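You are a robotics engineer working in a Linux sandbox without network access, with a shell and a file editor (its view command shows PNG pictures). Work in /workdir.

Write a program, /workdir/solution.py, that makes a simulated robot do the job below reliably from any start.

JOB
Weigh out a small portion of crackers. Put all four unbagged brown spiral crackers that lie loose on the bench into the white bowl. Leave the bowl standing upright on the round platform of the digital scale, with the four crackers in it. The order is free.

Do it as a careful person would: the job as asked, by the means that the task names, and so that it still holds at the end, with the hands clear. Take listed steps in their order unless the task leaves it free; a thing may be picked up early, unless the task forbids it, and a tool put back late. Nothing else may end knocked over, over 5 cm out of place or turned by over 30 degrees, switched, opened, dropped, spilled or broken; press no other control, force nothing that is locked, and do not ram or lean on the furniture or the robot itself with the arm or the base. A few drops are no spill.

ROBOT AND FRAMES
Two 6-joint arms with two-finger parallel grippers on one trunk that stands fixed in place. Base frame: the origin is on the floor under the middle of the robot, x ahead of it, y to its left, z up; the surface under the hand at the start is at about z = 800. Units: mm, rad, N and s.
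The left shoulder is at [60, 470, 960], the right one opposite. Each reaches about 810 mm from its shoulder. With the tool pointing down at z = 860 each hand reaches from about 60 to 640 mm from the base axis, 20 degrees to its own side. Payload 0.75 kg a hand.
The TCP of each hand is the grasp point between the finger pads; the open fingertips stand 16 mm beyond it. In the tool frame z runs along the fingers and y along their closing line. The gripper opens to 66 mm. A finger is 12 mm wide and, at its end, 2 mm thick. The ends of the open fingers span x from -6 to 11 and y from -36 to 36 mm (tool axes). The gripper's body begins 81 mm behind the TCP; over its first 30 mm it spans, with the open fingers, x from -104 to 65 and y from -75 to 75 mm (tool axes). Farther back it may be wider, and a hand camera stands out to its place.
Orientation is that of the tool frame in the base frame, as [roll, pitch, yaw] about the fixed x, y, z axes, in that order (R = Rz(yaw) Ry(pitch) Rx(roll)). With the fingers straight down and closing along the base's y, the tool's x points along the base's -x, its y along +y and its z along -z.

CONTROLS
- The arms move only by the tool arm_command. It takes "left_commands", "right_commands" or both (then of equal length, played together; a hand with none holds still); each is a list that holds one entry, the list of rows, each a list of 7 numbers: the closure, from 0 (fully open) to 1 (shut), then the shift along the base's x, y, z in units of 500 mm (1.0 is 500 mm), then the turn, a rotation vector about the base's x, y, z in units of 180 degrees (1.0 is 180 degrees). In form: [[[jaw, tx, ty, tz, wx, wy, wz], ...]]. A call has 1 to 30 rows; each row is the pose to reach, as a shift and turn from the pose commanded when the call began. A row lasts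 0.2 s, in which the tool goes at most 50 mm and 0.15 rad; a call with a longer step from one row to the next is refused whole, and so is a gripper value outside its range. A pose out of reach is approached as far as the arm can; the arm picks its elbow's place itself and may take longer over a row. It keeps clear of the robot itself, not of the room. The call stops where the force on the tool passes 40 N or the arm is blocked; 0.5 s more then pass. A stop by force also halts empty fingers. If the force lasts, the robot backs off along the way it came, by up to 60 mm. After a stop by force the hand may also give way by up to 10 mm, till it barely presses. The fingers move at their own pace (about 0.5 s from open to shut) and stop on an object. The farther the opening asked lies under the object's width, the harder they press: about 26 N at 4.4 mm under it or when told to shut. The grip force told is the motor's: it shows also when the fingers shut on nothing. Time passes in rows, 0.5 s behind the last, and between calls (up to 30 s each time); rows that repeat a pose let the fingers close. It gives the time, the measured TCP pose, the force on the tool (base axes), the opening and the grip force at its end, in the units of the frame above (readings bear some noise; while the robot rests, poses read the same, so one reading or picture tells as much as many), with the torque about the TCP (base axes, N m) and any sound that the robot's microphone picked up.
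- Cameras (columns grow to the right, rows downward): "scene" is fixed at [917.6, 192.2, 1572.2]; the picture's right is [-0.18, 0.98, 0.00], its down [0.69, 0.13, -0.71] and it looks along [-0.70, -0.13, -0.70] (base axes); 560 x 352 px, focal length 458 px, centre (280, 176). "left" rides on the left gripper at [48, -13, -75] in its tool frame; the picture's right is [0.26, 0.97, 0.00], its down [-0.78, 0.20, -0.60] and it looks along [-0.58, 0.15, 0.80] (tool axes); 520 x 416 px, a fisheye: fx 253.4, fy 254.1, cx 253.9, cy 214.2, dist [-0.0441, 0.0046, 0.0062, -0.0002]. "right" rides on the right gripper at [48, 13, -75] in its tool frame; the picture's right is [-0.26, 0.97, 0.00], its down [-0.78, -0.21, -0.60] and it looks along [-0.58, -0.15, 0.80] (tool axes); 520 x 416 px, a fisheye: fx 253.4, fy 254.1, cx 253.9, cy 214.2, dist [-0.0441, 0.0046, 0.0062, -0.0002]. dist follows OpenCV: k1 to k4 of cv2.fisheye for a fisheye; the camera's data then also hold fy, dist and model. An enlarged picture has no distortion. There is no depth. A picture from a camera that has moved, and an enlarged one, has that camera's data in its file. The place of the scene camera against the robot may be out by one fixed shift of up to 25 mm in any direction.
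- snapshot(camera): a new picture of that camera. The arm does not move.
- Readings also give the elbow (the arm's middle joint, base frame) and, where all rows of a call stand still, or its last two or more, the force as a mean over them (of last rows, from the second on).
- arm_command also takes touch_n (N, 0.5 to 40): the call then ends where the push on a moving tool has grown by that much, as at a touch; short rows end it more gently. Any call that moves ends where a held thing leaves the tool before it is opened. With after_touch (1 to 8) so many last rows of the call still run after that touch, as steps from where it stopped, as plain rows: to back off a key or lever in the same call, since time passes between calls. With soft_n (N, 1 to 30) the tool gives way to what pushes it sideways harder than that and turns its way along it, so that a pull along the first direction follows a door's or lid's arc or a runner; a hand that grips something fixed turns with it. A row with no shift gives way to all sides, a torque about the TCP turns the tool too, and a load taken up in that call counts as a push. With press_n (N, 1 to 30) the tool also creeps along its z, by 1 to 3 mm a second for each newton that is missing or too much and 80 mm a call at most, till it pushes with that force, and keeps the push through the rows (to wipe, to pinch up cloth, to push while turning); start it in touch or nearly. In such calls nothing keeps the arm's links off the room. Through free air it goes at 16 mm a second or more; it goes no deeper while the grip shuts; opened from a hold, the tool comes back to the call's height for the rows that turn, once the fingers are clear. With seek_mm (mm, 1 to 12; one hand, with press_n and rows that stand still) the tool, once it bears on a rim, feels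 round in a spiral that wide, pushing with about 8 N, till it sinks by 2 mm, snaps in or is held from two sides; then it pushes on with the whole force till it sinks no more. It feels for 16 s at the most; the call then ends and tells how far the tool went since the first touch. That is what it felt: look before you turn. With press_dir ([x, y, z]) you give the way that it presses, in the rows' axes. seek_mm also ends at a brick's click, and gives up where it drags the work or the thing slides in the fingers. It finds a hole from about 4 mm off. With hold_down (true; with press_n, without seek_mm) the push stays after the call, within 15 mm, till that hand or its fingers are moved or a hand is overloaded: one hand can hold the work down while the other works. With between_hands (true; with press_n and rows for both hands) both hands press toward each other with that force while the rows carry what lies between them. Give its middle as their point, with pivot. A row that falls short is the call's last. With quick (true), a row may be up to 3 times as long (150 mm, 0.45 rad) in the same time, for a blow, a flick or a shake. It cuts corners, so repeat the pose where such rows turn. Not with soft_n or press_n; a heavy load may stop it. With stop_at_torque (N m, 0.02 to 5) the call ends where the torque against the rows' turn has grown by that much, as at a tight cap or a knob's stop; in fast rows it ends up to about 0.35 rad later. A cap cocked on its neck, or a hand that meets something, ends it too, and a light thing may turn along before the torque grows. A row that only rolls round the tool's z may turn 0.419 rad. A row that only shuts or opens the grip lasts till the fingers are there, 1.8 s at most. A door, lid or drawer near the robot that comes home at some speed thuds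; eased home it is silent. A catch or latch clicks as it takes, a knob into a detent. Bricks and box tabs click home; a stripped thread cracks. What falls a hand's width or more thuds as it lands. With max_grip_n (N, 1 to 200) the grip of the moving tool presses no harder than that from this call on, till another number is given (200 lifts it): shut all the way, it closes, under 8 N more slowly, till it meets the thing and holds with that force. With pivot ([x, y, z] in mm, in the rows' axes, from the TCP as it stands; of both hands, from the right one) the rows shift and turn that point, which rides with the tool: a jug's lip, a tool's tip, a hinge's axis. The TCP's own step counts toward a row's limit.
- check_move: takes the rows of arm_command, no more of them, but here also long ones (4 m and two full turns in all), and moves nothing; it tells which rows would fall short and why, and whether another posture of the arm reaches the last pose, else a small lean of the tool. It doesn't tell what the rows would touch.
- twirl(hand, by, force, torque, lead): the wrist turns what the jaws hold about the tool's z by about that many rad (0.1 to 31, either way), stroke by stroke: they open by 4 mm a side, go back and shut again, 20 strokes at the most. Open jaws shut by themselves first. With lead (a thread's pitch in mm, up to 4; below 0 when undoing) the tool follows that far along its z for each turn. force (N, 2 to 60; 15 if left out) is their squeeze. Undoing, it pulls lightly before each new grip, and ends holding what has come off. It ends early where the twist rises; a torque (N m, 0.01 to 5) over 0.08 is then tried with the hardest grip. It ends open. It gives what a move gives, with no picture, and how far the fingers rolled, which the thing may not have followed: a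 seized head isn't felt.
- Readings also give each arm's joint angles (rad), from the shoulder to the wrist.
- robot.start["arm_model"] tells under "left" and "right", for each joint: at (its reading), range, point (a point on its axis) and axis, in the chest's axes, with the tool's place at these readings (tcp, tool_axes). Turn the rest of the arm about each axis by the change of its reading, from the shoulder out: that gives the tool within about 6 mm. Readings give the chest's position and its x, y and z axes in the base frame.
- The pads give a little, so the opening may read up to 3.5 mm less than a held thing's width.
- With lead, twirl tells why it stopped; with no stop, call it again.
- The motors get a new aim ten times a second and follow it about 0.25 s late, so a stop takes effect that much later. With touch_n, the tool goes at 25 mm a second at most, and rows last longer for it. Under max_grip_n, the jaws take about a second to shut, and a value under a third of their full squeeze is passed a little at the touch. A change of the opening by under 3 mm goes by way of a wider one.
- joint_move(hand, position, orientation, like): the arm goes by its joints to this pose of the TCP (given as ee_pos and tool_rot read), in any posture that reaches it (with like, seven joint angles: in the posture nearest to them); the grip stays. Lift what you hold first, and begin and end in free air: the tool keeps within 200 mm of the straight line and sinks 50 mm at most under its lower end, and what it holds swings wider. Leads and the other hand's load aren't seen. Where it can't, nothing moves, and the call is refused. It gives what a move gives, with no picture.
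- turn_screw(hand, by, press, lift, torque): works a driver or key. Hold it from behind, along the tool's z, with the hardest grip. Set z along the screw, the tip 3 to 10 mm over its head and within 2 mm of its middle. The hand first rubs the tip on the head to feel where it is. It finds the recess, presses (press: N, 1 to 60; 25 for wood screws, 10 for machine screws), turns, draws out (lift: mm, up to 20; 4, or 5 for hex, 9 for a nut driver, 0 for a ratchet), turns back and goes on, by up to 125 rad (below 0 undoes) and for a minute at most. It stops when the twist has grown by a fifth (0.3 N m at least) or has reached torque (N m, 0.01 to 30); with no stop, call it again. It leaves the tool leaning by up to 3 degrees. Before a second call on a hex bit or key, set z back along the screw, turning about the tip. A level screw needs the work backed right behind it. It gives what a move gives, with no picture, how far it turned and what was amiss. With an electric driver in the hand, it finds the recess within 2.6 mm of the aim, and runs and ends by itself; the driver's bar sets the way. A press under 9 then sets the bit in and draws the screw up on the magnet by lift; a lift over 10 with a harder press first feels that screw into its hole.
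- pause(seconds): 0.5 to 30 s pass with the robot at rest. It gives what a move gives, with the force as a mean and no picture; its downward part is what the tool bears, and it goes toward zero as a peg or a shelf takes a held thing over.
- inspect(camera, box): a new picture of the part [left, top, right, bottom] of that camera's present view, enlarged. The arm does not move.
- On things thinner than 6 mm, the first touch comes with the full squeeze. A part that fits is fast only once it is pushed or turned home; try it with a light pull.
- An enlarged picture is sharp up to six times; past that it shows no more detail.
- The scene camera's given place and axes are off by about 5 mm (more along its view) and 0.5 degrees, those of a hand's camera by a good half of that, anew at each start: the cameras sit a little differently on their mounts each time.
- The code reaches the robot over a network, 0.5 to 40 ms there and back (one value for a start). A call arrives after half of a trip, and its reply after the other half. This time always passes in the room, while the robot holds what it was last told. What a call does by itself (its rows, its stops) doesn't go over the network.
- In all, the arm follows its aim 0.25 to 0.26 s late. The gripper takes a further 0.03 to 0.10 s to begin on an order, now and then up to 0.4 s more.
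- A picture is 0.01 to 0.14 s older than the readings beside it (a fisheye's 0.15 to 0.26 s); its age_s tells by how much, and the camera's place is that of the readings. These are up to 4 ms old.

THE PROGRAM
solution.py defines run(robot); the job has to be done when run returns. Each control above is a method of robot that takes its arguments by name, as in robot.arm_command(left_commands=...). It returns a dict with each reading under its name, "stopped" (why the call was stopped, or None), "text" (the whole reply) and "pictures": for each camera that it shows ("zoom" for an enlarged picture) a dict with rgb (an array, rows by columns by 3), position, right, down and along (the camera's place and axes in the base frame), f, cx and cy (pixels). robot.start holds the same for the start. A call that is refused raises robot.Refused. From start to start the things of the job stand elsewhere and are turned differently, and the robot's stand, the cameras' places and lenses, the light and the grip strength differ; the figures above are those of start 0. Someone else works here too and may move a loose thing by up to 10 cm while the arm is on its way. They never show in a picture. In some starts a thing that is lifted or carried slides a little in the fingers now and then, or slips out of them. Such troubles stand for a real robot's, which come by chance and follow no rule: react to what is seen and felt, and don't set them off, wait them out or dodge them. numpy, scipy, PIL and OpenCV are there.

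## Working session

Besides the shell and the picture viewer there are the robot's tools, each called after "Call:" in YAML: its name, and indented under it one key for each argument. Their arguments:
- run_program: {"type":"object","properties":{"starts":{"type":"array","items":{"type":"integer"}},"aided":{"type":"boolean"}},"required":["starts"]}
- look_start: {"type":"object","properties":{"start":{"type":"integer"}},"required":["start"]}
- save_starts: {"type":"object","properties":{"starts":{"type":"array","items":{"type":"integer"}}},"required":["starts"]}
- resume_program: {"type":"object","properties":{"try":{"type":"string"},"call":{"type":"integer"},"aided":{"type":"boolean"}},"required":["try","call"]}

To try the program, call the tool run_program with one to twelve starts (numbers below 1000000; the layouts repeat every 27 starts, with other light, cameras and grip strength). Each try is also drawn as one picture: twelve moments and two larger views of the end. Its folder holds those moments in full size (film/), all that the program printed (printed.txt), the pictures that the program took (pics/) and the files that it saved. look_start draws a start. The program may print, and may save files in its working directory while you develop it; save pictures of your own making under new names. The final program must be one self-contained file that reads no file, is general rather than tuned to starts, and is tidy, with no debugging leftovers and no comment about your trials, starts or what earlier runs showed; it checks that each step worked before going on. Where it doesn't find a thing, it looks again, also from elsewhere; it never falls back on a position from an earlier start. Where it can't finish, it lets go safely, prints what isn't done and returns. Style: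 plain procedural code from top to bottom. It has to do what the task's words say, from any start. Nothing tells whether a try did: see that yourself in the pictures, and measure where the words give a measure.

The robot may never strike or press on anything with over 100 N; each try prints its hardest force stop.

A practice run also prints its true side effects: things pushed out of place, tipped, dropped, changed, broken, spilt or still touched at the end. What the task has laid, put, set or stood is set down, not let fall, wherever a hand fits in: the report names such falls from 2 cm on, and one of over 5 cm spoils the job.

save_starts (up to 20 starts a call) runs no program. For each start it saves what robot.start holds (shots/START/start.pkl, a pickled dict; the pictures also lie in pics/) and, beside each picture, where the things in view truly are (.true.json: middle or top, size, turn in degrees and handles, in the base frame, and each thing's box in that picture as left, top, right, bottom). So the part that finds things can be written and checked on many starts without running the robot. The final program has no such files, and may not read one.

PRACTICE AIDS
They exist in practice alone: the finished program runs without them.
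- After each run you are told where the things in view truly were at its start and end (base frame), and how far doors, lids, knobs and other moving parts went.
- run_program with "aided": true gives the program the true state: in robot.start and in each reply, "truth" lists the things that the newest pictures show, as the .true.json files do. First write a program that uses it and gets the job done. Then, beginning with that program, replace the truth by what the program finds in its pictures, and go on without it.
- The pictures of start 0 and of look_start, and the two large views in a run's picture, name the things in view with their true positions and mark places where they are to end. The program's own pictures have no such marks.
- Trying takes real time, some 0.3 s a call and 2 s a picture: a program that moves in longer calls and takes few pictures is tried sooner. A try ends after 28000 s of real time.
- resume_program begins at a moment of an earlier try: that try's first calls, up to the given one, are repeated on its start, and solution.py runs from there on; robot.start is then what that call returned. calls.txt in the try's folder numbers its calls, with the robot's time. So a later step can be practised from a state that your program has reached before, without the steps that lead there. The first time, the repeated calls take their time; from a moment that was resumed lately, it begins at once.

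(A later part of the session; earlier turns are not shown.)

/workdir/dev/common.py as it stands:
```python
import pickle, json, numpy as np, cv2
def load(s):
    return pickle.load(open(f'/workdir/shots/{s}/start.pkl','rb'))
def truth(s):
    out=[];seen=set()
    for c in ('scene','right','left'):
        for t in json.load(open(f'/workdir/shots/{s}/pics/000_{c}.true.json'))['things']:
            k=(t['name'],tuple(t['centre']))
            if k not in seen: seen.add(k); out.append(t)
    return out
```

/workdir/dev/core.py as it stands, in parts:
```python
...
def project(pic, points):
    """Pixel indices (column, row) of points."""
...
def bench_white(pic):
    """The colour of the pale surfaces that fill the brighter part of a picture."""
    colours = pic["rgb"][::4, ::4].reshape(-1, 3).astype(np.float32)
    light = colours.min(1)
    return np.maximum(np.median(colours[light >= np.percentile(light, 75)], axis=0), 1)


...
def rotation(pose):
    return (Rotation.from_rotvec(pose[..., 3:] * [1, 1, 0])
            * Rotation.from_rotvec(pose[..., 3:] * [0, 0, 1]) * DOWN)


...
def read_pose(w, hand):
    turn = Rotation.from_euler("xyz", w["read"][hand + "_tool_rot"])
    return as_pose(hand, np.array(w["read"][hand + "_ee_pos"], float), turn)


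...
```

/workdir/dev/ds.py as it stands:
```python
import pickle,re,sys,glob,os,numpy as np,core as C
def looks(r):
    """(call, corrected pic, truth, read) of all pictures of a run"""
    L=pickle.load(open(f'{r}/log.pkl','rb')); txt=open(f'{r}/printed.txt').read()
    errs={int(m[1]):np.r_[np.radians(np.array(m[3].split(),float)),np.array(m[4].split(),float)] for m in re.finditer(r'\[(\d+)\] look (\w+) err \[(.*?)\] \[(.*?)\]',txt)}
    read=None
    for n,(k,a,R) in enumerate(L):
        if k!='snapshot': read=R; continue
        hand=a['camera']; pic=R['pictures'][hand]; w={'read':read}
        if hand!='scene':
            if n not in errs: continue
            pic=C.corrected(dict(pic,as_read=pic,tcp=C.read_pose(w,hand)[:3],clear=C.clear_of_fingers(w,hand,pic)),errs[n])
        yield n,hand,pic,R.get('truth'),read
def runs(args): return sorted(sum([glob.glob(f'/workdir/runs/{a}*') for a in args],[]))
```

View /tmp/m.png

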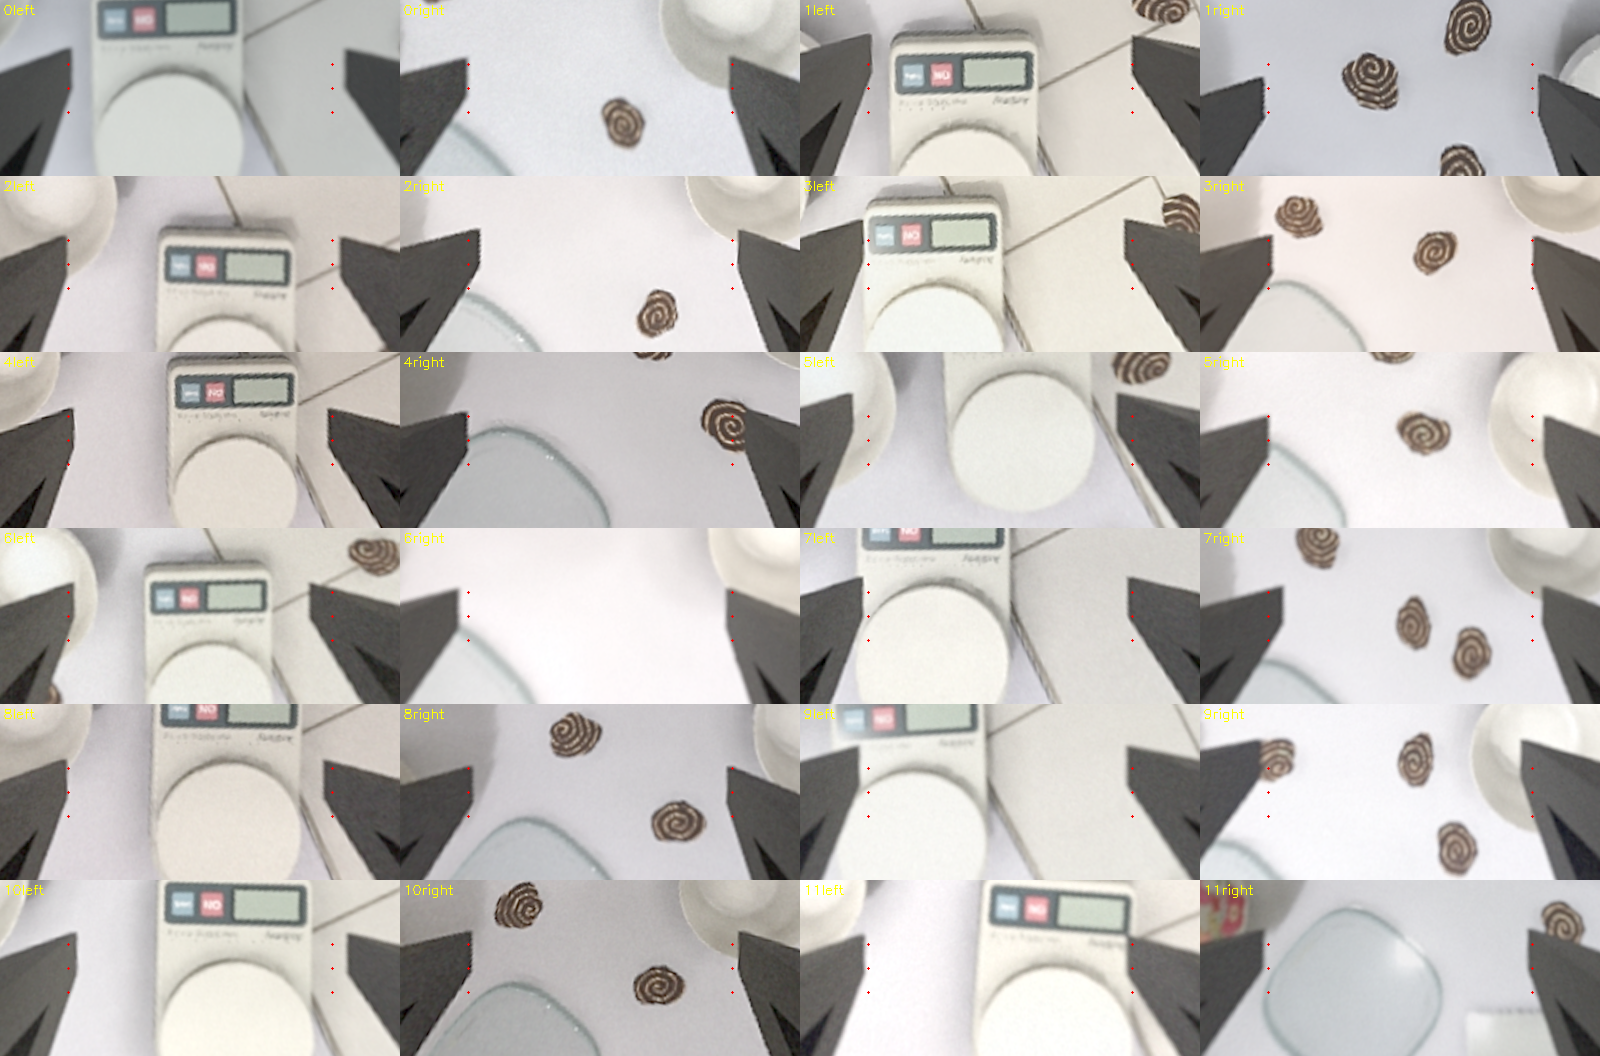

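```bash
cd /workdir/dev; cat > t_tip2.py <<'E'
from ds import *
import cv2
from scipy import ndimage
from common import load
X,Y=np.meshgrid(np.arange(-8,22,.2),np.arange(22,46,.2),indexing='ij')
def tipview(read,h,pic):
    pose=C.read_pose({'read':read},h); R=C.rotation(pose).as_matrix()
    return np.array([cv2.remap((pic['rgb']/C.bench_white(pic)).astype(np.float32).max(2),C.project(pic,pose[:3]+np.stack([X,s*Y,0*X+16],-1)@R.T).astype(np.float32),None,cv2.INTER_LINEAR) for s in (1,-1)])
def corners(V):
    out=[]
    for v,s in zip(V,(1,-1)):
        dark=v<np.percentile(v,[5,70]).mean()
        i=np.argmax((X-Y)[dark]); x0=X[dark][i]
        band=(X[:,0]<x0-1.5)&(X[:,0]>x0-6.5)
        out.append((x0,s*np.median(Y[0][dark[band].argmax(1)]),s*Y[dark][i]))
    return np.array(out)
def mount(r):
    L=pickle.load(open(r+'/log.pkl','rb')); M={}
    for h in C.SIDE:
        V=[];read=None
        for k,a,R in L[:20]:
            if k!='snapshot': read=R
            elif a['camera']==h: V.append(tipview(read,h,R['pictures'][h]))
        M[h]=corners(np.max(V,0)), [corners(v) for v in V]
    return M
if __name__=='__main__':
    A=np.array([corners(tipview(st,h,st['pictures'][h])) for s in range(40) for st in [load(s)] for h in C.SIDE])
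    for nm,v in (('x',A[:,:,0].mean(1)),('dx',A[:,0,0]-A[:,1,0]),('y',A[:,:,1].mean(1)),('gap',A[:,0,1]-A[:,1,1]),('gapc',A[:,0,2]-A[:,1,2]),('d',A[:,0,2]-A[:,1,2]-A[:,0,1]+A[:,1,1])): print(nm,np.percentile(v,[0,10,50,90,100]).round(1),v.mean().round(2))
    for r in runs(['012','016']):
        for h,(c,each) in mount(r).items():
            t=[float(m) for m in re.findall(r'TRIAL \d+ '+h[0]+r' .* lean -?0 .*touch (\S+)',open(r+'/printed.txt').read())]
            print(r[-11:],h[0],c[:,0].round(1),c[:,1].mean().round(1),(c[0,1]-c[1,1]).round(1),[float((e[0,1]-e[1,1]).round(1)) for e in each],[float(e[:,0].mean().round(1)) for e in each],'dz',round(91*(66/(c[0,1]-c[1,1])-1),1),'touch',np.round(np.mean(t),1) if t else '')
E
python3 t_tip2.py
```

```text
x [ 4.5  8.2 14.9 21.2 21.8] 14.89
dx [-23.2 -12.7  -0.1  11.4  17.2] -0.59
y [-7.8 -5.4  0.   5.2 10.4] 0.25
gap [44.  44.  55.2 66.6 76.6] 56.72
gapc [44.  47.4 55.2 67.6 75.6] 57.17
d [-19.2  -4.7   0.2   6.2  18.8] 0.45
/012_start2 l [6.2 6.6] 0.8 68.8 [69.8, 55.4, 65.4, 68.4, 63.0] [13.9, 12.5, 9.5, 5.1, 21.5] dz -3.7 touch 
/012_start2 r [8. 8.] 2.2 64.8 [56.2, 52.2, 64.6, 71.0] [15.2, 6.7, 8.3, 13.5] dz 1.7 touch 
/012_start4 l [7.6 7.8] 0.0 63.6 [53.6, 54.0, 78.4, 63.4] [13.7, 12.5, 10.1, 8.0] dz 3.4 touch 
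/012_start4 r [7.6 7. ] 1.5 69.8 [44.0, 55.4, 69.6, 76.4] [21.8, 10.7, 8.9, 9.3] dz -5.0 touch 
/012_start5 l [11.2 11. ] -3.8 66.8 [51.4, 51.8, 51.4, 66.0] [14.5, 16.4, 14.8, 10.3] dz -1.1 touch 
/012_start5 r [5.8 5.6] 1.4 69.2 [62.8, 55.0, 68.6, 59.2] [8.0, 13.8, 5.5, 2.6] dz -4.2 touch 
/012_start6 l [8.  7.8] -2.2 58.8 [60.4, 69.4, 69.2, 49.2] [14.7, 15.0, 15.2, 9.7] dz 11.1 touch 
/012_start6 r [6.4 6.2] -2.1 67.0 [75.8, 57.6, 66.8, 66.8] [14.5, 14.0, 6.4, 7.0] dz -1.4 touch 
016_start12 l [8.6 8.8] -0.3 64.2 [61.2, 63.6, 54.4, 53.8] [19.1, 8.8, 11.2, 13.1] dz 2.6 touch 0.3
016_start12 r [10.   9.6] -0.2 64.0 [53.6, 63.6, 63.8, 51.6] [16.0, 9.8, 9.9, 17.9] dz 2.8 touch 2.0
016_start13 l [8.  8.2] -1.4 67.6 [48.0, 60.0, 53.8, 63.4] [19.0, 12.9, 11.3, 9.2] dz -2.2 touch 2.5
016_start13 r [11.6 10.8] 2.7 67.4 [61.6, 66.8, 67.0, 52.2] [16.3, 11.4, 11.3, 16.4] dz -1.9 touch 0.0
016_start20 l [5.  4.4] 1.9 64.6 [45.0, 54.6, 52.0, 55.8] [20.2, 14.8, 10.4, 12.3] dz 2.0 touch 2.4
016_start20 r [9.8 8.8] -1.5 66.6 [44.8, 65.8, 66.2, 62.6] [21.1, 9.1, 9.2, 12.9] dz -0.8 touch 4.1
016_start21 l [9.2 9.2] -4.0 66.4 [51.8, 63.6, 66.4, 66.2] [15.3, 15.4, 9.3, 9.1] dz -0.5 touch 0.7
016_start21 r [7.6 7.6] 0.2 70.4 [47.4, 70.2, 57.4, 70.6] [12.6, 7.6, 14.7, 13.1] dz -5.7 touch 0.2
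016_start24 l [6.  6.2] 2.5 64.2 [57.8, 44.0, 59.4, 56.6] [17.9, 21.4, 15.1, 12.2] dz 2.6 touch 1.4
016_start24 r [5.6 5.2] -1.2 66.8 [56.8, 56.4, 73.4, 65.2] [5.4, 13.5, 11.4, 11.7] dz -1.1 touch 1.9
/016_start3 l [11.  10.8] -2.0 65.6 [62.2, 72.0, 51.8, 72.6] [5.2, 21.8, 19.3, 16.3] dz 0.6 touch 3.9
/016_start3 r [6.8 6.8] 0.5 65.4 [44.0, 72.6, 66.2, 54.0, 74.6] [21.8, 14.4, 19.7, 14.5, 14.3] dz 0.8 touch 
```

```bash
cd /workdir/dev; sed -i 's/dark=v<np.percentile(v,\[5,70\]).mean()/dark=v<(np.percentile(v,.5)+np.median(v))\/2/; s/np.arange(-8,22,.2),np.arange(22,46,.2)/np.arange(-8,20,.2),np.arange(22,46,.2)/' t_tip2.py; python3 t_tip2.py; python3 -c "
from common import *
print({load(s)[h+'_finger_gap'] for s in range(40) for h in ('left','right')})"
```

```text
x [ 1.7  7.6 13.1 19.  19.8] 12.84
dx [-21.2 -10.8   0.    9.4  17. ] -0.67
y [-6.8 -4.9  0.5  5.1 11.2] 0.6
gap [44.  47.7 57.  67.5 77.8] 58.49
gapc [44.  51.2 56.4 67.4 75.6] 58.66
d [-19.2  -2.9   0.2   2.5  24.6] 0.17
/012_start2 l [6.2 6.6] 0.8 68.8 [71.2, 55.4, 65.2, 68.6, 62.2] [12.9, 12.4, 8.5, 6.2, 19.8] dz -3.7 touch 
/012_start2 r [8.  8.2] 2.2 64.8 [64.6, 52.2, 64.6, 71.0] [8.4, 6.7, 9.8, 13.1] dz 1.7 touch 
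/012_start4 l [7.6 7.6] -0.1 63.8 [53.6, 63.4, 65.6, 63.8] [13.8, 7.7, 3.1, 8.0] dz 3.1 touch 
/012_start4 r [7.6 7. ] 1.5 69.8 [58.4, 69.4, 69.6, 76.8] [13.8, 7.7, 8.8, 9.0] dz -5.0 touch 
/012_start5 l [11.2 11. ] -3.7 67.0 [51.4, 66.6, 51.6, 66.2] [13.7, 11.0, 14.8, 11.1] dz -1.4 touch 
/012_start5 r [5.8 5.6] 1.4 69.2 [69.0, 68.8, 68.8, 70.8] [4.6, 5.7, 5.6, 0.6] dz -4.2 touch 
/012_start6 l [7.8 8. ] -2.2 58.8 [62.2, 49.2, 68.8, 49.2] [14.4, 14.0, 14.2, 9.6] dz 11.1 touch 
/012_start6 r [6.4 6.2] -2.1 67.0 [75.8, 67.0, 67.0, 67.0] [13.4, 6.2, 6.5, 6.7] dz -1.4 touch 
016_start12 l [8.6 8.8] -0.3 64.2 [61.2, 64.2, 54.4, 54.0] [18.5, 8.7, 11.2, 13.1] dz 2.6 touch 0.3
016_start12 r [10.   9.6] -0.3 64.2 [53.6, 63.8, 63.8, 51.8] [14.8, 9.8, 9.9, 16.7] dz 2.6 touch 2.0
016_start13 l [8. 8.] -1.4 67.6 [45.2, 54.4, 53.8, 67.6] [15.9, 12.5, 11.2, 6.4] dz -2.2 touch 2.5
016_start13 r [11.6 10.8] 2.7 67.4 [53.0, 66.8, 67.0, 52.6] [15.3, 11.4, 11.2, 15.4] dz -1.9 touch 0.0
016_start20 l [5.  4.4] 1.9 64.6 [45.2, 52.2, 52.0, 55.8] [19.7, 0.8, 10.4, 12.3] dz 2.0 touch 2.4
016_start20 r [9.4 8.8] -1.5 66.6 [44.8, 65.8, 66.2, 63.0] [19.8, 9.2, 9.2, 12.5] dz -0.8 touch 4.1
016_start21 l [9.2 9.2] -3.9 66.6 [66.4, 72.8, 66.6, 66.4] [7.1, 14.4, 9.2, 9.2] dz -0.8 touch 0.7
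016_start21 r [7.6 7.6] 0.2 70.4 [47.6, 70.6, 57.4, 57.0] [12.3, 7.5, 13.7, 13.8] dz -5.7 touch 0.2
016_start24 l [6. 6.] 2.5 64.2 [44.0, 63.4, 59.4, 56.6] [15.8, 6.2, 14.1, 12.1] dz 2.6 touch 1.4
016_start24 r [5.6 5.2] -1.1 67.0 [56.8, 66.6, 72.2, 67.2] [5.5, 5.3, 12.1, 5.5] dz -1.4 touch 1.9
/016_start3 l [11.  10.8] -2.0 65.6 [65.2, 73.8, 51.0, 74.2] [11.1, 18.7, 18.3, 15.3] dz 0.6 touch 3.9
/016_start3 r [6.8 6.8] 0.5 65.4 [65.2, 71.6, 57.6, 54.0, 54.2] [6.9, 13.4, 13.3, 13.5, 13.4] dz 0.8 touch 
{65.9, 66.0, 66.1}
```

```bash
cd /workdir/dev; python3 - <<'E'
s=open('t_tip2.py').read()
a=s.index('def corners'); b=s.index('def mount')
s=s[:a]+'''def corners(V):
    out=[]
    for v,s in zip(V,(1,-1)):
        gx,gy=np.gradient(cv2.GaussianBlur(v,(0,0),2))
        score=(ndimage.uniform_filter1d(gx,15,1,origin=-7).clip(0)*ndimage.uniform_filter1d(-gy,41,0,origin=20).clip(0))
        i=score.argmax()
        out.append((X.flat[i],s*Y.flat[i],s*Y.flat[i]))
    return np.array(out)
'''+s[b:]
open('t_tip2.py','w').write(s)
E
python3 t_tip2.py
```

```text
x [ 2.7  5.8  8.4 11.  15.2] 8.48
dx [-0.8 -0.4  0.   0.4  8.8] 0.24
y [-3.9 -2.3  0.   2.3  3.6] -0.03
gap [57.  63.2 65.6 67.6 70.4] 65.35
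gapc [57.  63.2 65.6 67.6 70.4] 65.35
d [-0. -0.  0.  0.  0.] -0.0
/012_start2 l [6.2 6.6] 0.8 68.4 [68.4, 68.0, 68.2, 68.2, 68.2] [6.3, 6.7, 6.5, 6.5, 6.4] dz -3.2 touch 
/012_start2 r [8.  8.4] 2.1 64.6 [64.2, 64.6, 64.6, 64.6] [8.6, 8.2, 8.2, 8.2] dz 2.0 touch 
/012_start4 l [7.6 7.6] 0.0 63.6 [63.2, 63.2, 63.2, 63.4] [7.7, 7.8, 7.7, 7.6] dz 3.4 touch 
/012_start4 r [7.6 7. ] 1.4 69.6 [69.6, 69.4, 69.4, 69.4] [7.5, 7.7, 7.3, 7.3] dz -4.7 touch 
/012_start5 l [11.2 11.2] -3.8 66.8 [66.4, 66.2, 66.2, 66.2] [11.2, 11.4, 11.5, 11.4] dz -1.1 touch 
/012_start5 r [5.8 5.8] 1.3 69.0 [68.4, 68.8, 68.8, 69.0] [6.1, 6.0, 5.8, 5.8] dz -4.0 touch 
/012_start6 l [8. 8.] -2.3 58.6 [58.4, 58.6, 58.6, 58.4] [8.5, 8.4, 8.5, 8.0] dz 11.5 touch 
/012_start6 r [6.6 6.2] -2.2 66.8 [66.6, 66.8, 66.8, 66.8] [7.0, 6.5, 6.4, 6.9] dz -1.1 touch 
016_start12 l [8.8 9. ] -0.2 64.0 [63.8, 63.8, 63.6, 64.0] [8.9, 9.0, 9.3, 8.9] dz 2.8 touch 0.3
016_start12 r [10.   9.8] -0.3 64.2 [63.6, 63.6, 63.8, 62.0] [10.1, 10.0, 9.9, 13.2] dz 2.6 touch 2.0
016_start13 l [8.2 8. ] -1.4 67.6 [67.4, 67.0, 67.0, 67.4] [8.4, 8.2, 8.2, 8.2] dz -2.2 touch 2.5
016_start13 r [11.8 11.2] 2.7 67.0 [67.2, 66.8, 66.8, 66.6] [11.3, 11.5, 11.5, 11.6] dz -1.4 touch 0.0
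016_start20 l [5.  4.4] 1.9 64.2 [59.8, 64.2, 63.8, 64.2] [7.3, 4.9, 4.9, 4.9] dz 2.6 touch 2.4
016_start20 r [9.6 8.8] -1.6 66.4 [65.8, 65.8, 66.0, 66.0] [9.6, 9.3, 9.3, 9.3] dz -0.5 touch 4.1
016_start21 l [9.2 9.4] -3.9 66.2 [66.4, 66.4, 66.2, 66.2] [9.2, 9.2, 9.4, 9.2] dz -0.3 touch 0.7
016_start21 r [7.8 7.6] 0.2 70.4 [70.4, 70.2, 70.2, 70.2] [7.6, 7.6, 7.7, 7.8] dz -5.7 touch 0.2
016_start24 l [6.  6.2] 2.5 63.8 [63.4, 63.6, 63.4, 63.4] [6.0, 6.3, 6.1, 6.2] dz 3.1 touch 1.4
016_start24 r [5.6 5.2] -1.2 66.8 [66.6, 66.6, 66.6, 66.6] [5.6, 5.5, 5.4, 5.8] dz -1.1 touch 1.9
/016_start3 l [11.  10.8] -2.0 65.6 [65.0, 65.2, 65.2, 65.2] [11.3, 11.0, 10.9, 11.0] dz 0.6 touch 3.9
/016_start3 r [6.8 7. ] 0.4 65.2 [65.0, 64.8, 65.2, 65.0, 65.0] [7.0, 7.0, 7.0, 7.2, 6.9] dz 1.1 touch 
```

```bash
cd /workdir/dev; ls -la; cat build.sh; cat p1_head.py; cat p2_vision.py
```

```text
total 76664
drwxr-xr-x 2 agent agent     4096 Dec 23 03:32 .
drwxr-xr-x 8 agent agent     4096 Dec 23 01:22 ..
-rw-r--r-- 1 agent agent 78222732 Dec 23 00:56 ba.pkl
-rw-r--r-- 1 agent agent     3467 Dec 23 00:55 ba.py
-rw-r--r-- 1 agent agent     1045 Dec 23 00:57 bowlprof.py
-rw-r--r-- 1 agent agent      230 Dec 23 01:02 build.sh
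-rw-r--r-- 1 agent agent      400 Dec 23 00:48 common.py
-rw-r--r-- 1 agent agent    49617 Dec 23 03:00 core.py
-rw-r--r-- 1 agent agent      870 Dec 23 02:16 ds.py
-rw-r--r-- 1 agent agent     1547 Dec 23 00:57 fing.py
-rw-r--r-- 1 agent agent     1377 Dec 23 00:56 jm.py
-rw-r--r-- 1 agent agent      830 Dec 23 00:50 mont.py
-rw-r--r-- 1 agent agent      220 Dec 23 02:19 p.sh
-rw-r--r-- 1 agent agent     1585 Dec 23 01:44 p1_head.py
-rw-r--r-- 1 agent agent     8389 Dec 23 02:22 p2_vision.py
-rw-r--r-- 1 agent agent     9843 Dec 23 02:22 p3_pose.py
-rw-r--r-- 1 agent agent     8691 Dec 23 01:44 p4_motion.py
-rw-r--r-- 1 agent agent    21109 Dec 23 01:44 p5_job.py
-rw-r--r-- 1 agent agent     3405 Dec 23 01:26 p9_dev.py
-rw-r--r-- 1 agent agent      458 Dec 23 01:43 pic.py
-rw-r--r-- 1 agent agent     2258 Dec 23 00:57 pnp.py
-rw-r--r-- 1 agent agent      845 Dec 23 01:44 rep.py
-rw-r--r-- 1 agent agent      178 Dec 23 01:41 sb.sh
-rw-r--r-- 1 agent agent      883 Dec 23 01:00 t2.py
-rw-r--r-- 1 agent agent     1583 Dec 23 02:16 t_fp.py
-rw-r--r-- 1 agent agent     1342 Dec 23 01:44 t_held.py
-rw-r--r-- 1 agent agent     1515 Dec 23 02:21 t_lag.py
-rw-r--r-- 1 agent agent     1561 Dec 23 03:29 t_pad.py
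-rw-r--r-- 1 agent agent      785 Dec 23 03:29 t_pad2.py
-rw-r--r-- 1 agent agent     1389 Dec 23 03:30 t_pad3.py
-rw-r--r-- 1 agent agent     1471 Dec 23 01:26 t_plan.py
-rw-r--r-- 1 agent agent     1406 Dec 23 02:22 t_tau.py
-rw-r--r-- 1 agent agent      750 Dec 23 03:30 t_tip.py
-rw-r--r-- 1 agent agent     1981 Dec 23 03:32 t_tip2.py
-rw-r--r-- 1 agent agent     1120 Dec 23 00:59 t_vis.py
-rw-r--r-- 1 agent agent      904 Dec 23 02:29 t_x1.py
-rw-r--r-- 1 agent agent     1782 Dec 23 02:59 t_x2.py
-rw-r--r-- 1 agent agent      706 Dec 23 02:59 t_x2b.py
-rw-r--r-- 1 agent agent     1245 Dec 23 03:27 t_x4.py
-rw-r--r-- 1 agent agent     1844 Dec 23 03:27 t_x4b.py
-rw-r--r-- 1 agent agent     3137 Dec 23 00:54 tex.py
-rw-r--r-- 1 agent agent     2153 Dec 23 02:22 x1.py
-rw-r--r-- 1 agent agent     3790 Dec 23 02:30 x2.py
-rw-r--r-- 1 agent agent     2937 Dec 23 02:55 x3.py
-rw-r--r-- 1 agent agent     4652 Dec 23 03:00 x4.py
cd /workdir/dev; cat p1_head.py p2_vision.py p3_pose.py p4_motion.py p5_job.py > core.py
if [ "$1" = final ]; then cp core.py ../solution.py; else cat core.py $2 p9_dev.py > ../solution.py; fi
python3 -m py_compile ../solution.py
"""Puts the four loose spiral crackers into the white bowl and stands the bowl on the scale.

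Lengths are in mm and angles in rad, in the base frame. A pose is [x, y, z, lean_x, lean_y, yaw]:
the tool points down, is turned by yaw about the vertical and is then leant by that rotation vector.
The dict w holds the robot, its latest readings and all that has been seen.
"""
import cv2
import numpy as np
from scipy import ndimage, signal, sparse
from scipy.spatial.transform import Rotation

# The things.
BENCH = 800.0
CRACKERS = 4
CRACKER_HEIGHT = 5.0
BOWL_RADIUS, BOWL_HEIGHT, BOWL_FLOOR = 67.5, 57.0, 6.0
BOWL_WALL = ([3, 12, 25, 40, 57], [42, 52, 60, 65, 68])  # heights, outer radii
PINCH_HEIGHT, WALL_SLOPE, RIM_GAP = 35.0, 0.2, 30.0  # how the fingers take the bowl's wall
PLATFORM_RADIUS, PLATFORM_TOP, SCALE_TOP = 58.5, BENCH + 36, BENCH + 29
CENTRED = 13.0  # within this of the platform's middle, the bowl's whole foot is on it
SCALE_KEYS = np.array([[100.0, 19.0], [100.0, 42.0]])  # red, blue; from the platform's middle
JAR_RADIUS, LID_RADIUS, LID_LEVEL = 88.0, 130.0, BENCH + 172

# The robot.
SIDE = {"left": 1, "right": -1}
OTHER = {"left": "right", "right": "left"}
SHOULDER = {hand: np.array([60.0, 470.0 * side, 960.0]) for hand, side in SIDE.items()}
LINK, WRIST, REACH = 303.0, 200.0, 588.0
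TIP, OPEN = 16.0, 66.0
LIGHT_GRIP, FULL_GRIP = 7, 200  # N; with the light grip the fingers also shut slowly
DOWN = Rotation.from_euler("xyz", [np.pi, 0, np.pi])
HIGH = BENCH + 265  # at this height the fingers pass over everything
WORK_AREA = ((120, -780), (720, 780))


# ---------------------------------------------------------------- pictures

def camera_axes(pic):
    return np.column_stack([pic["right"], pic["down"], pic["along"]])


def fisheye_gain(pic, angle):
    return 1 + sum(k * angle ** (2 * i + 2) for i, k in enumerate(pic["dist"]))


def project(pic, points):
    """Pixel indices (column, row) of points."""
    q = (np.asarray(points, float) - pic["position"]) @ camera_axes(pic)
    if pic.get("model") == "fisheye":
        off = np.hypot(q[..., 0], q[..., 1]) + 1e-9
        angle = np.minimum(np.arctan2(off, q[..., 2]), 2.0)
        gain = angle * fisheye_gain(pic, angle) / off
    else:
        gain = 1 / np.maximum(q[..., 2], 1.0)
    focal = np.array([pic["f"], pic.get("fy", pic["f"])])
    return q[..., :2] * gain[..., None] * focal + [pic["cx"] - 0.5, pic["cy"] - 0.5]


def fisheye_rays(pic, pixels):
    xy = (pixels - [pic["cx"] - 0.5, pic["cy"] - 0.5]) / [pic["f"], pic["fy"]]
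    off = np.linalg.norm(xy, axis=1) + 1e-9
    angle = off
    for _ in range(6):
        angle = off / fisheye_gain(pic, angle)
    return np.column_stack([xy * (np.sin(angle) / off)[:, None], np.cos(angle)]) @ camera_axes(pic).T


def at_level(eye, points, z):
    """Where the lines of sight from eye through points meet the level z."""
    ray = points - eye
    return eye + ray * ((z - eye[..., 2:]) / ray[..., 2:])


def disc(radius):
    return cv2.getStructuringElement(cv2.MORPH_ELLIPSE, (2 * int(radius) + 1,) * 2)


def top_view(pic, z, step, area=WORK_AREA):
    """The picture laid on the level z: its colours, where it shows anything, and each cell's place."""
    x, y = (np.arange(low, high, step) for low, high in zip(*area))
    places = np.stack(np.broadcast_arrays(x[:, None], y[None, :], float(z)), -1)
    pixels = project(pic, places).astype(np.float32)
    clear = pic.get("clear", np.ones(pic["rgb"].shape[:2], np.uint8))
    seen = cv2.remap(clear, pixels, None, cv2.INTER_NEAREST) > 0
    eye = pic["position"]
    seen &= np.hypot(x[:, None] - eye[0], y[None, :] - eye[1]) < 3 * (eye[2] - z)
    colours = cv2.remap(pic["rgb"].astype(np.float32), pixels, None, cv2.INTER_LINEAR,
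                        borderMode=cv2.BORDER_REPLICATE)
    return colours / bench_white(pic), seen, places


def bench_white(pic):
    """The colour of the pale surfaces that fill the brighter part of a picture."""
    colours = pic["rgb"][::4, ::4].reshape(-1, 3).astype(np.float32)
    light = colours.min(1)
    return np.maximum(np.median(colours[light >= np.percentile(light, 75)], axis=0), 1)


def find_crackers(pic):
    """Dark, cracker-sized patches with tan stripes on a pale ground, as if they lay on the bench."""
    colours, seen, places = top_view(pic, BENCH + CRACKER_HEIGHT / 2, 1.0)
    colours = cv2.GaussianBlur(colours, (0, 0), 0.6)
    grey = colours[..., 1:].mean(2)
    plain = cv2.morphologyEx(grey, cv2.MORPH_OPEN, disc(3))
    shade = cv2.morphologyEx(plain, cv2.MORPH_CLOSE, disc(4))
    found = []
    for level in (0.45, 0.35, 0.55, 0.28):
        dark = ndimage.binary_fill_holes((shade < level) & seen)
        count, labels, stats, _ = cv2.connectedComponentsWithStats(dark.astype(np.uint8))
        for label in range(1, count):
            left, top, width, height, area = stats[label]
            border = min(left, top, dark.shape[1] - left - width, dark.shape[0] - top - height)
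            if not 700 < area < 4800 or border < 8:
                continue
            box = np.s_[top - 8:top + height + 8, left - 8:left + width + 8]
            patch = labels[box] == label
            core = ndimage.distance_transform_edt(patch) > 4
            beyond = ndimage.distance_transform_edt(~patch)
            if core.sum() < 0.45 * area or not seen[box][beyond < 2].all():
                continue
            red, green, blue = colours[box][core].mean(0)
            brown = red > 1.15 * blue and max(0.6 * red, 0.95 * blue) < green < 0.96 * red
            one_hue = np.std(np.diff(colours[box][core], axis=1), axis=0).max() < 0.07
            striped = (grey[box] - plain[box])[core].mean() > 0.012
            ground = np.percentile(colours[box][(beyond > 3) & (beyond < 8)].min(1), 40)
            stands_out = ground > max(0.42, 2.2 * np.median(plain[box][core]))
            if not (brown and one_hue and striped and stands_out):
                continue
            for points in split_patch(places[box][patch]):
                middle = points.mean(0)
                if all(np.linalg.norm(middle - other["middle"]) > 22 for other in found):
                    found.append({"middle": middle, "points": points, "whole": 1300 < area < 2350})
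    return found


def split_patch(points):
    """One cracker's points, or those of two that touch; none if the shape fits neither."""
    offsets = points[:, :2] - points[:, :2].mean(0)
    spread, axes = np.linalg.eigh(np.cov(offsets.T))
    width, length = 4 * np.sqrt(spread)
    if not 22 < width < 66 or length > 135:
        return []
    if length < 74 and len(points) < 2800:
        return [points]
    side = offsets @ axes[:, 1] > 0
    return [points[side], points[~side]] if len(points) > 2500 else []


def find_ring(pic, radius, z, near=None, within=0.0, avoid=None):
    """The best level circle with a white inside: the share of it that shows as an edge, and its middle."""
    step = 2.0
    area = WORK_AREA if near is None else (near[:2] - within - radius - 8, near[:2] + within + radius + 8)
    colours, seen, places = top_view(pic, z, step, area)
    smooth = np.log(cv2.GaussianBlur(colours, (0, 0), 0.6) + 0.05)
    light = smooth.mean(2)
    tint = 3 * cv2.GaussianBlur(smooth[..., 1] - smooth[..., 2], (0, 0), 0.8)
    slopes = [gx + 1j * gy for gx, gy in (np.gradient(light), np.gradient(tint))]
    edges = seen * sum(g * g for g in slopes) / (sum(abs(g) ** 2 for g in slopes) + 0.012 ** 2)
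    red, green, blue = np.moveaxis(colours, 2, 0)
    white = seen & (blue > 0.45) & (colours.min(2) > 0.72 * colours.max(2)) & (red > 0.96 * blue)
    span = np.arange(-int(radius / step) - 3, int(radius / step) + 4) * step
    offset = span[:, None] + 1j * span[None, :]
    ring = np.exp(-0.5 * ((abs(offset) - radius) / 1.3) ** 2)
    band = (abs(offset) < radius - 3) & (abs(offset) > radius - 14)
    score = sum(signal.fftconvolve(abs(edges) * np.exp(1j * k * np.angle(edges)),
                                   ring * np.exp(-2j * k * np.angle(offset)), "same").real
                for k in (1, 3)) / (2 * ring.sum())
    score /= np.maximum(signal.fftconvolve(seen, ring / ring.sum(), "same"), 0.7)
    score[signal.fftconvolve(white - 0.7 * seen, band, "same") <= 0] = 0
    if near is not None:
        score[np.linalg.norm(places[..., :2] - near[:2], axis=2) > within] = 0
    if avoid is not None:
        score[np.linalg.norm(places[..., :2] - avoid[:2], axis=2) < 90] = 0
    row, column = np.unravel_index(score.argmax(), score.shape)
    peak = np.s_[max(row - 1, 0):row + 2, max(column - 1, 0):column + 2]
    weights = np.maximum(score[peak] - 0.7 * score.max(), 1e-9)
    return score.max(), np.average(places[peak].reshape(-1, 3), axis=0, weights=weights.ravel())


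def find_red_key(pic, platform):
    """How red the reddest key-sized spot round the platform is, and the way to the scale's panel."""
    colours, seen, places = top_view(pic, SCALE_TOP, 2.0, (platform[:2] - 130, platform[:2] + 130))
    offset = places[..., :2] - platform[:2]
    around = abs(np.linalg.norm(offset, axis=2) - np.linalg.norm(SCALE_KEYS[0])) < 9
    red = cv2.blur((colours[..., 0] - colours[..., 1]) * seen, (7, 7)) * around
    x, y = offset[np.unravel_index(red.argmax(), red.shape)]
    return red.max(), np.arctan2(y, x) - np.arctan2(SCALE_KEYS[0, 1], SCALE_KEYS[0, 0])


def find_jar(pics):
    """The middle of the wide yellow lid on the tall jar, by the votes of all pictures, or None."""
    step, votes = 5.0, 0
    for pic in pics:
        colours, seen, places = top_view(pic, LID_LEVEL, step)
        red, green, blue = np.moveaxis(colours, 2, 0)
        yellow = (blue < 0.6 * green) & (red > 0.8 * green) & (green > 0.75 * red)
        votes = votes + (seen & (colours.max(2) > 0.35)) * np.where(yellow, 1.0, -1.0)
    lid = disc(LID_RADIUS / step)
    score = signal.fftconvolve(votes, lid / lid.sum(), "same")
    return places[score > 0.97 * score.max()].mean(0) if score.max() > 0.15 else None
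```

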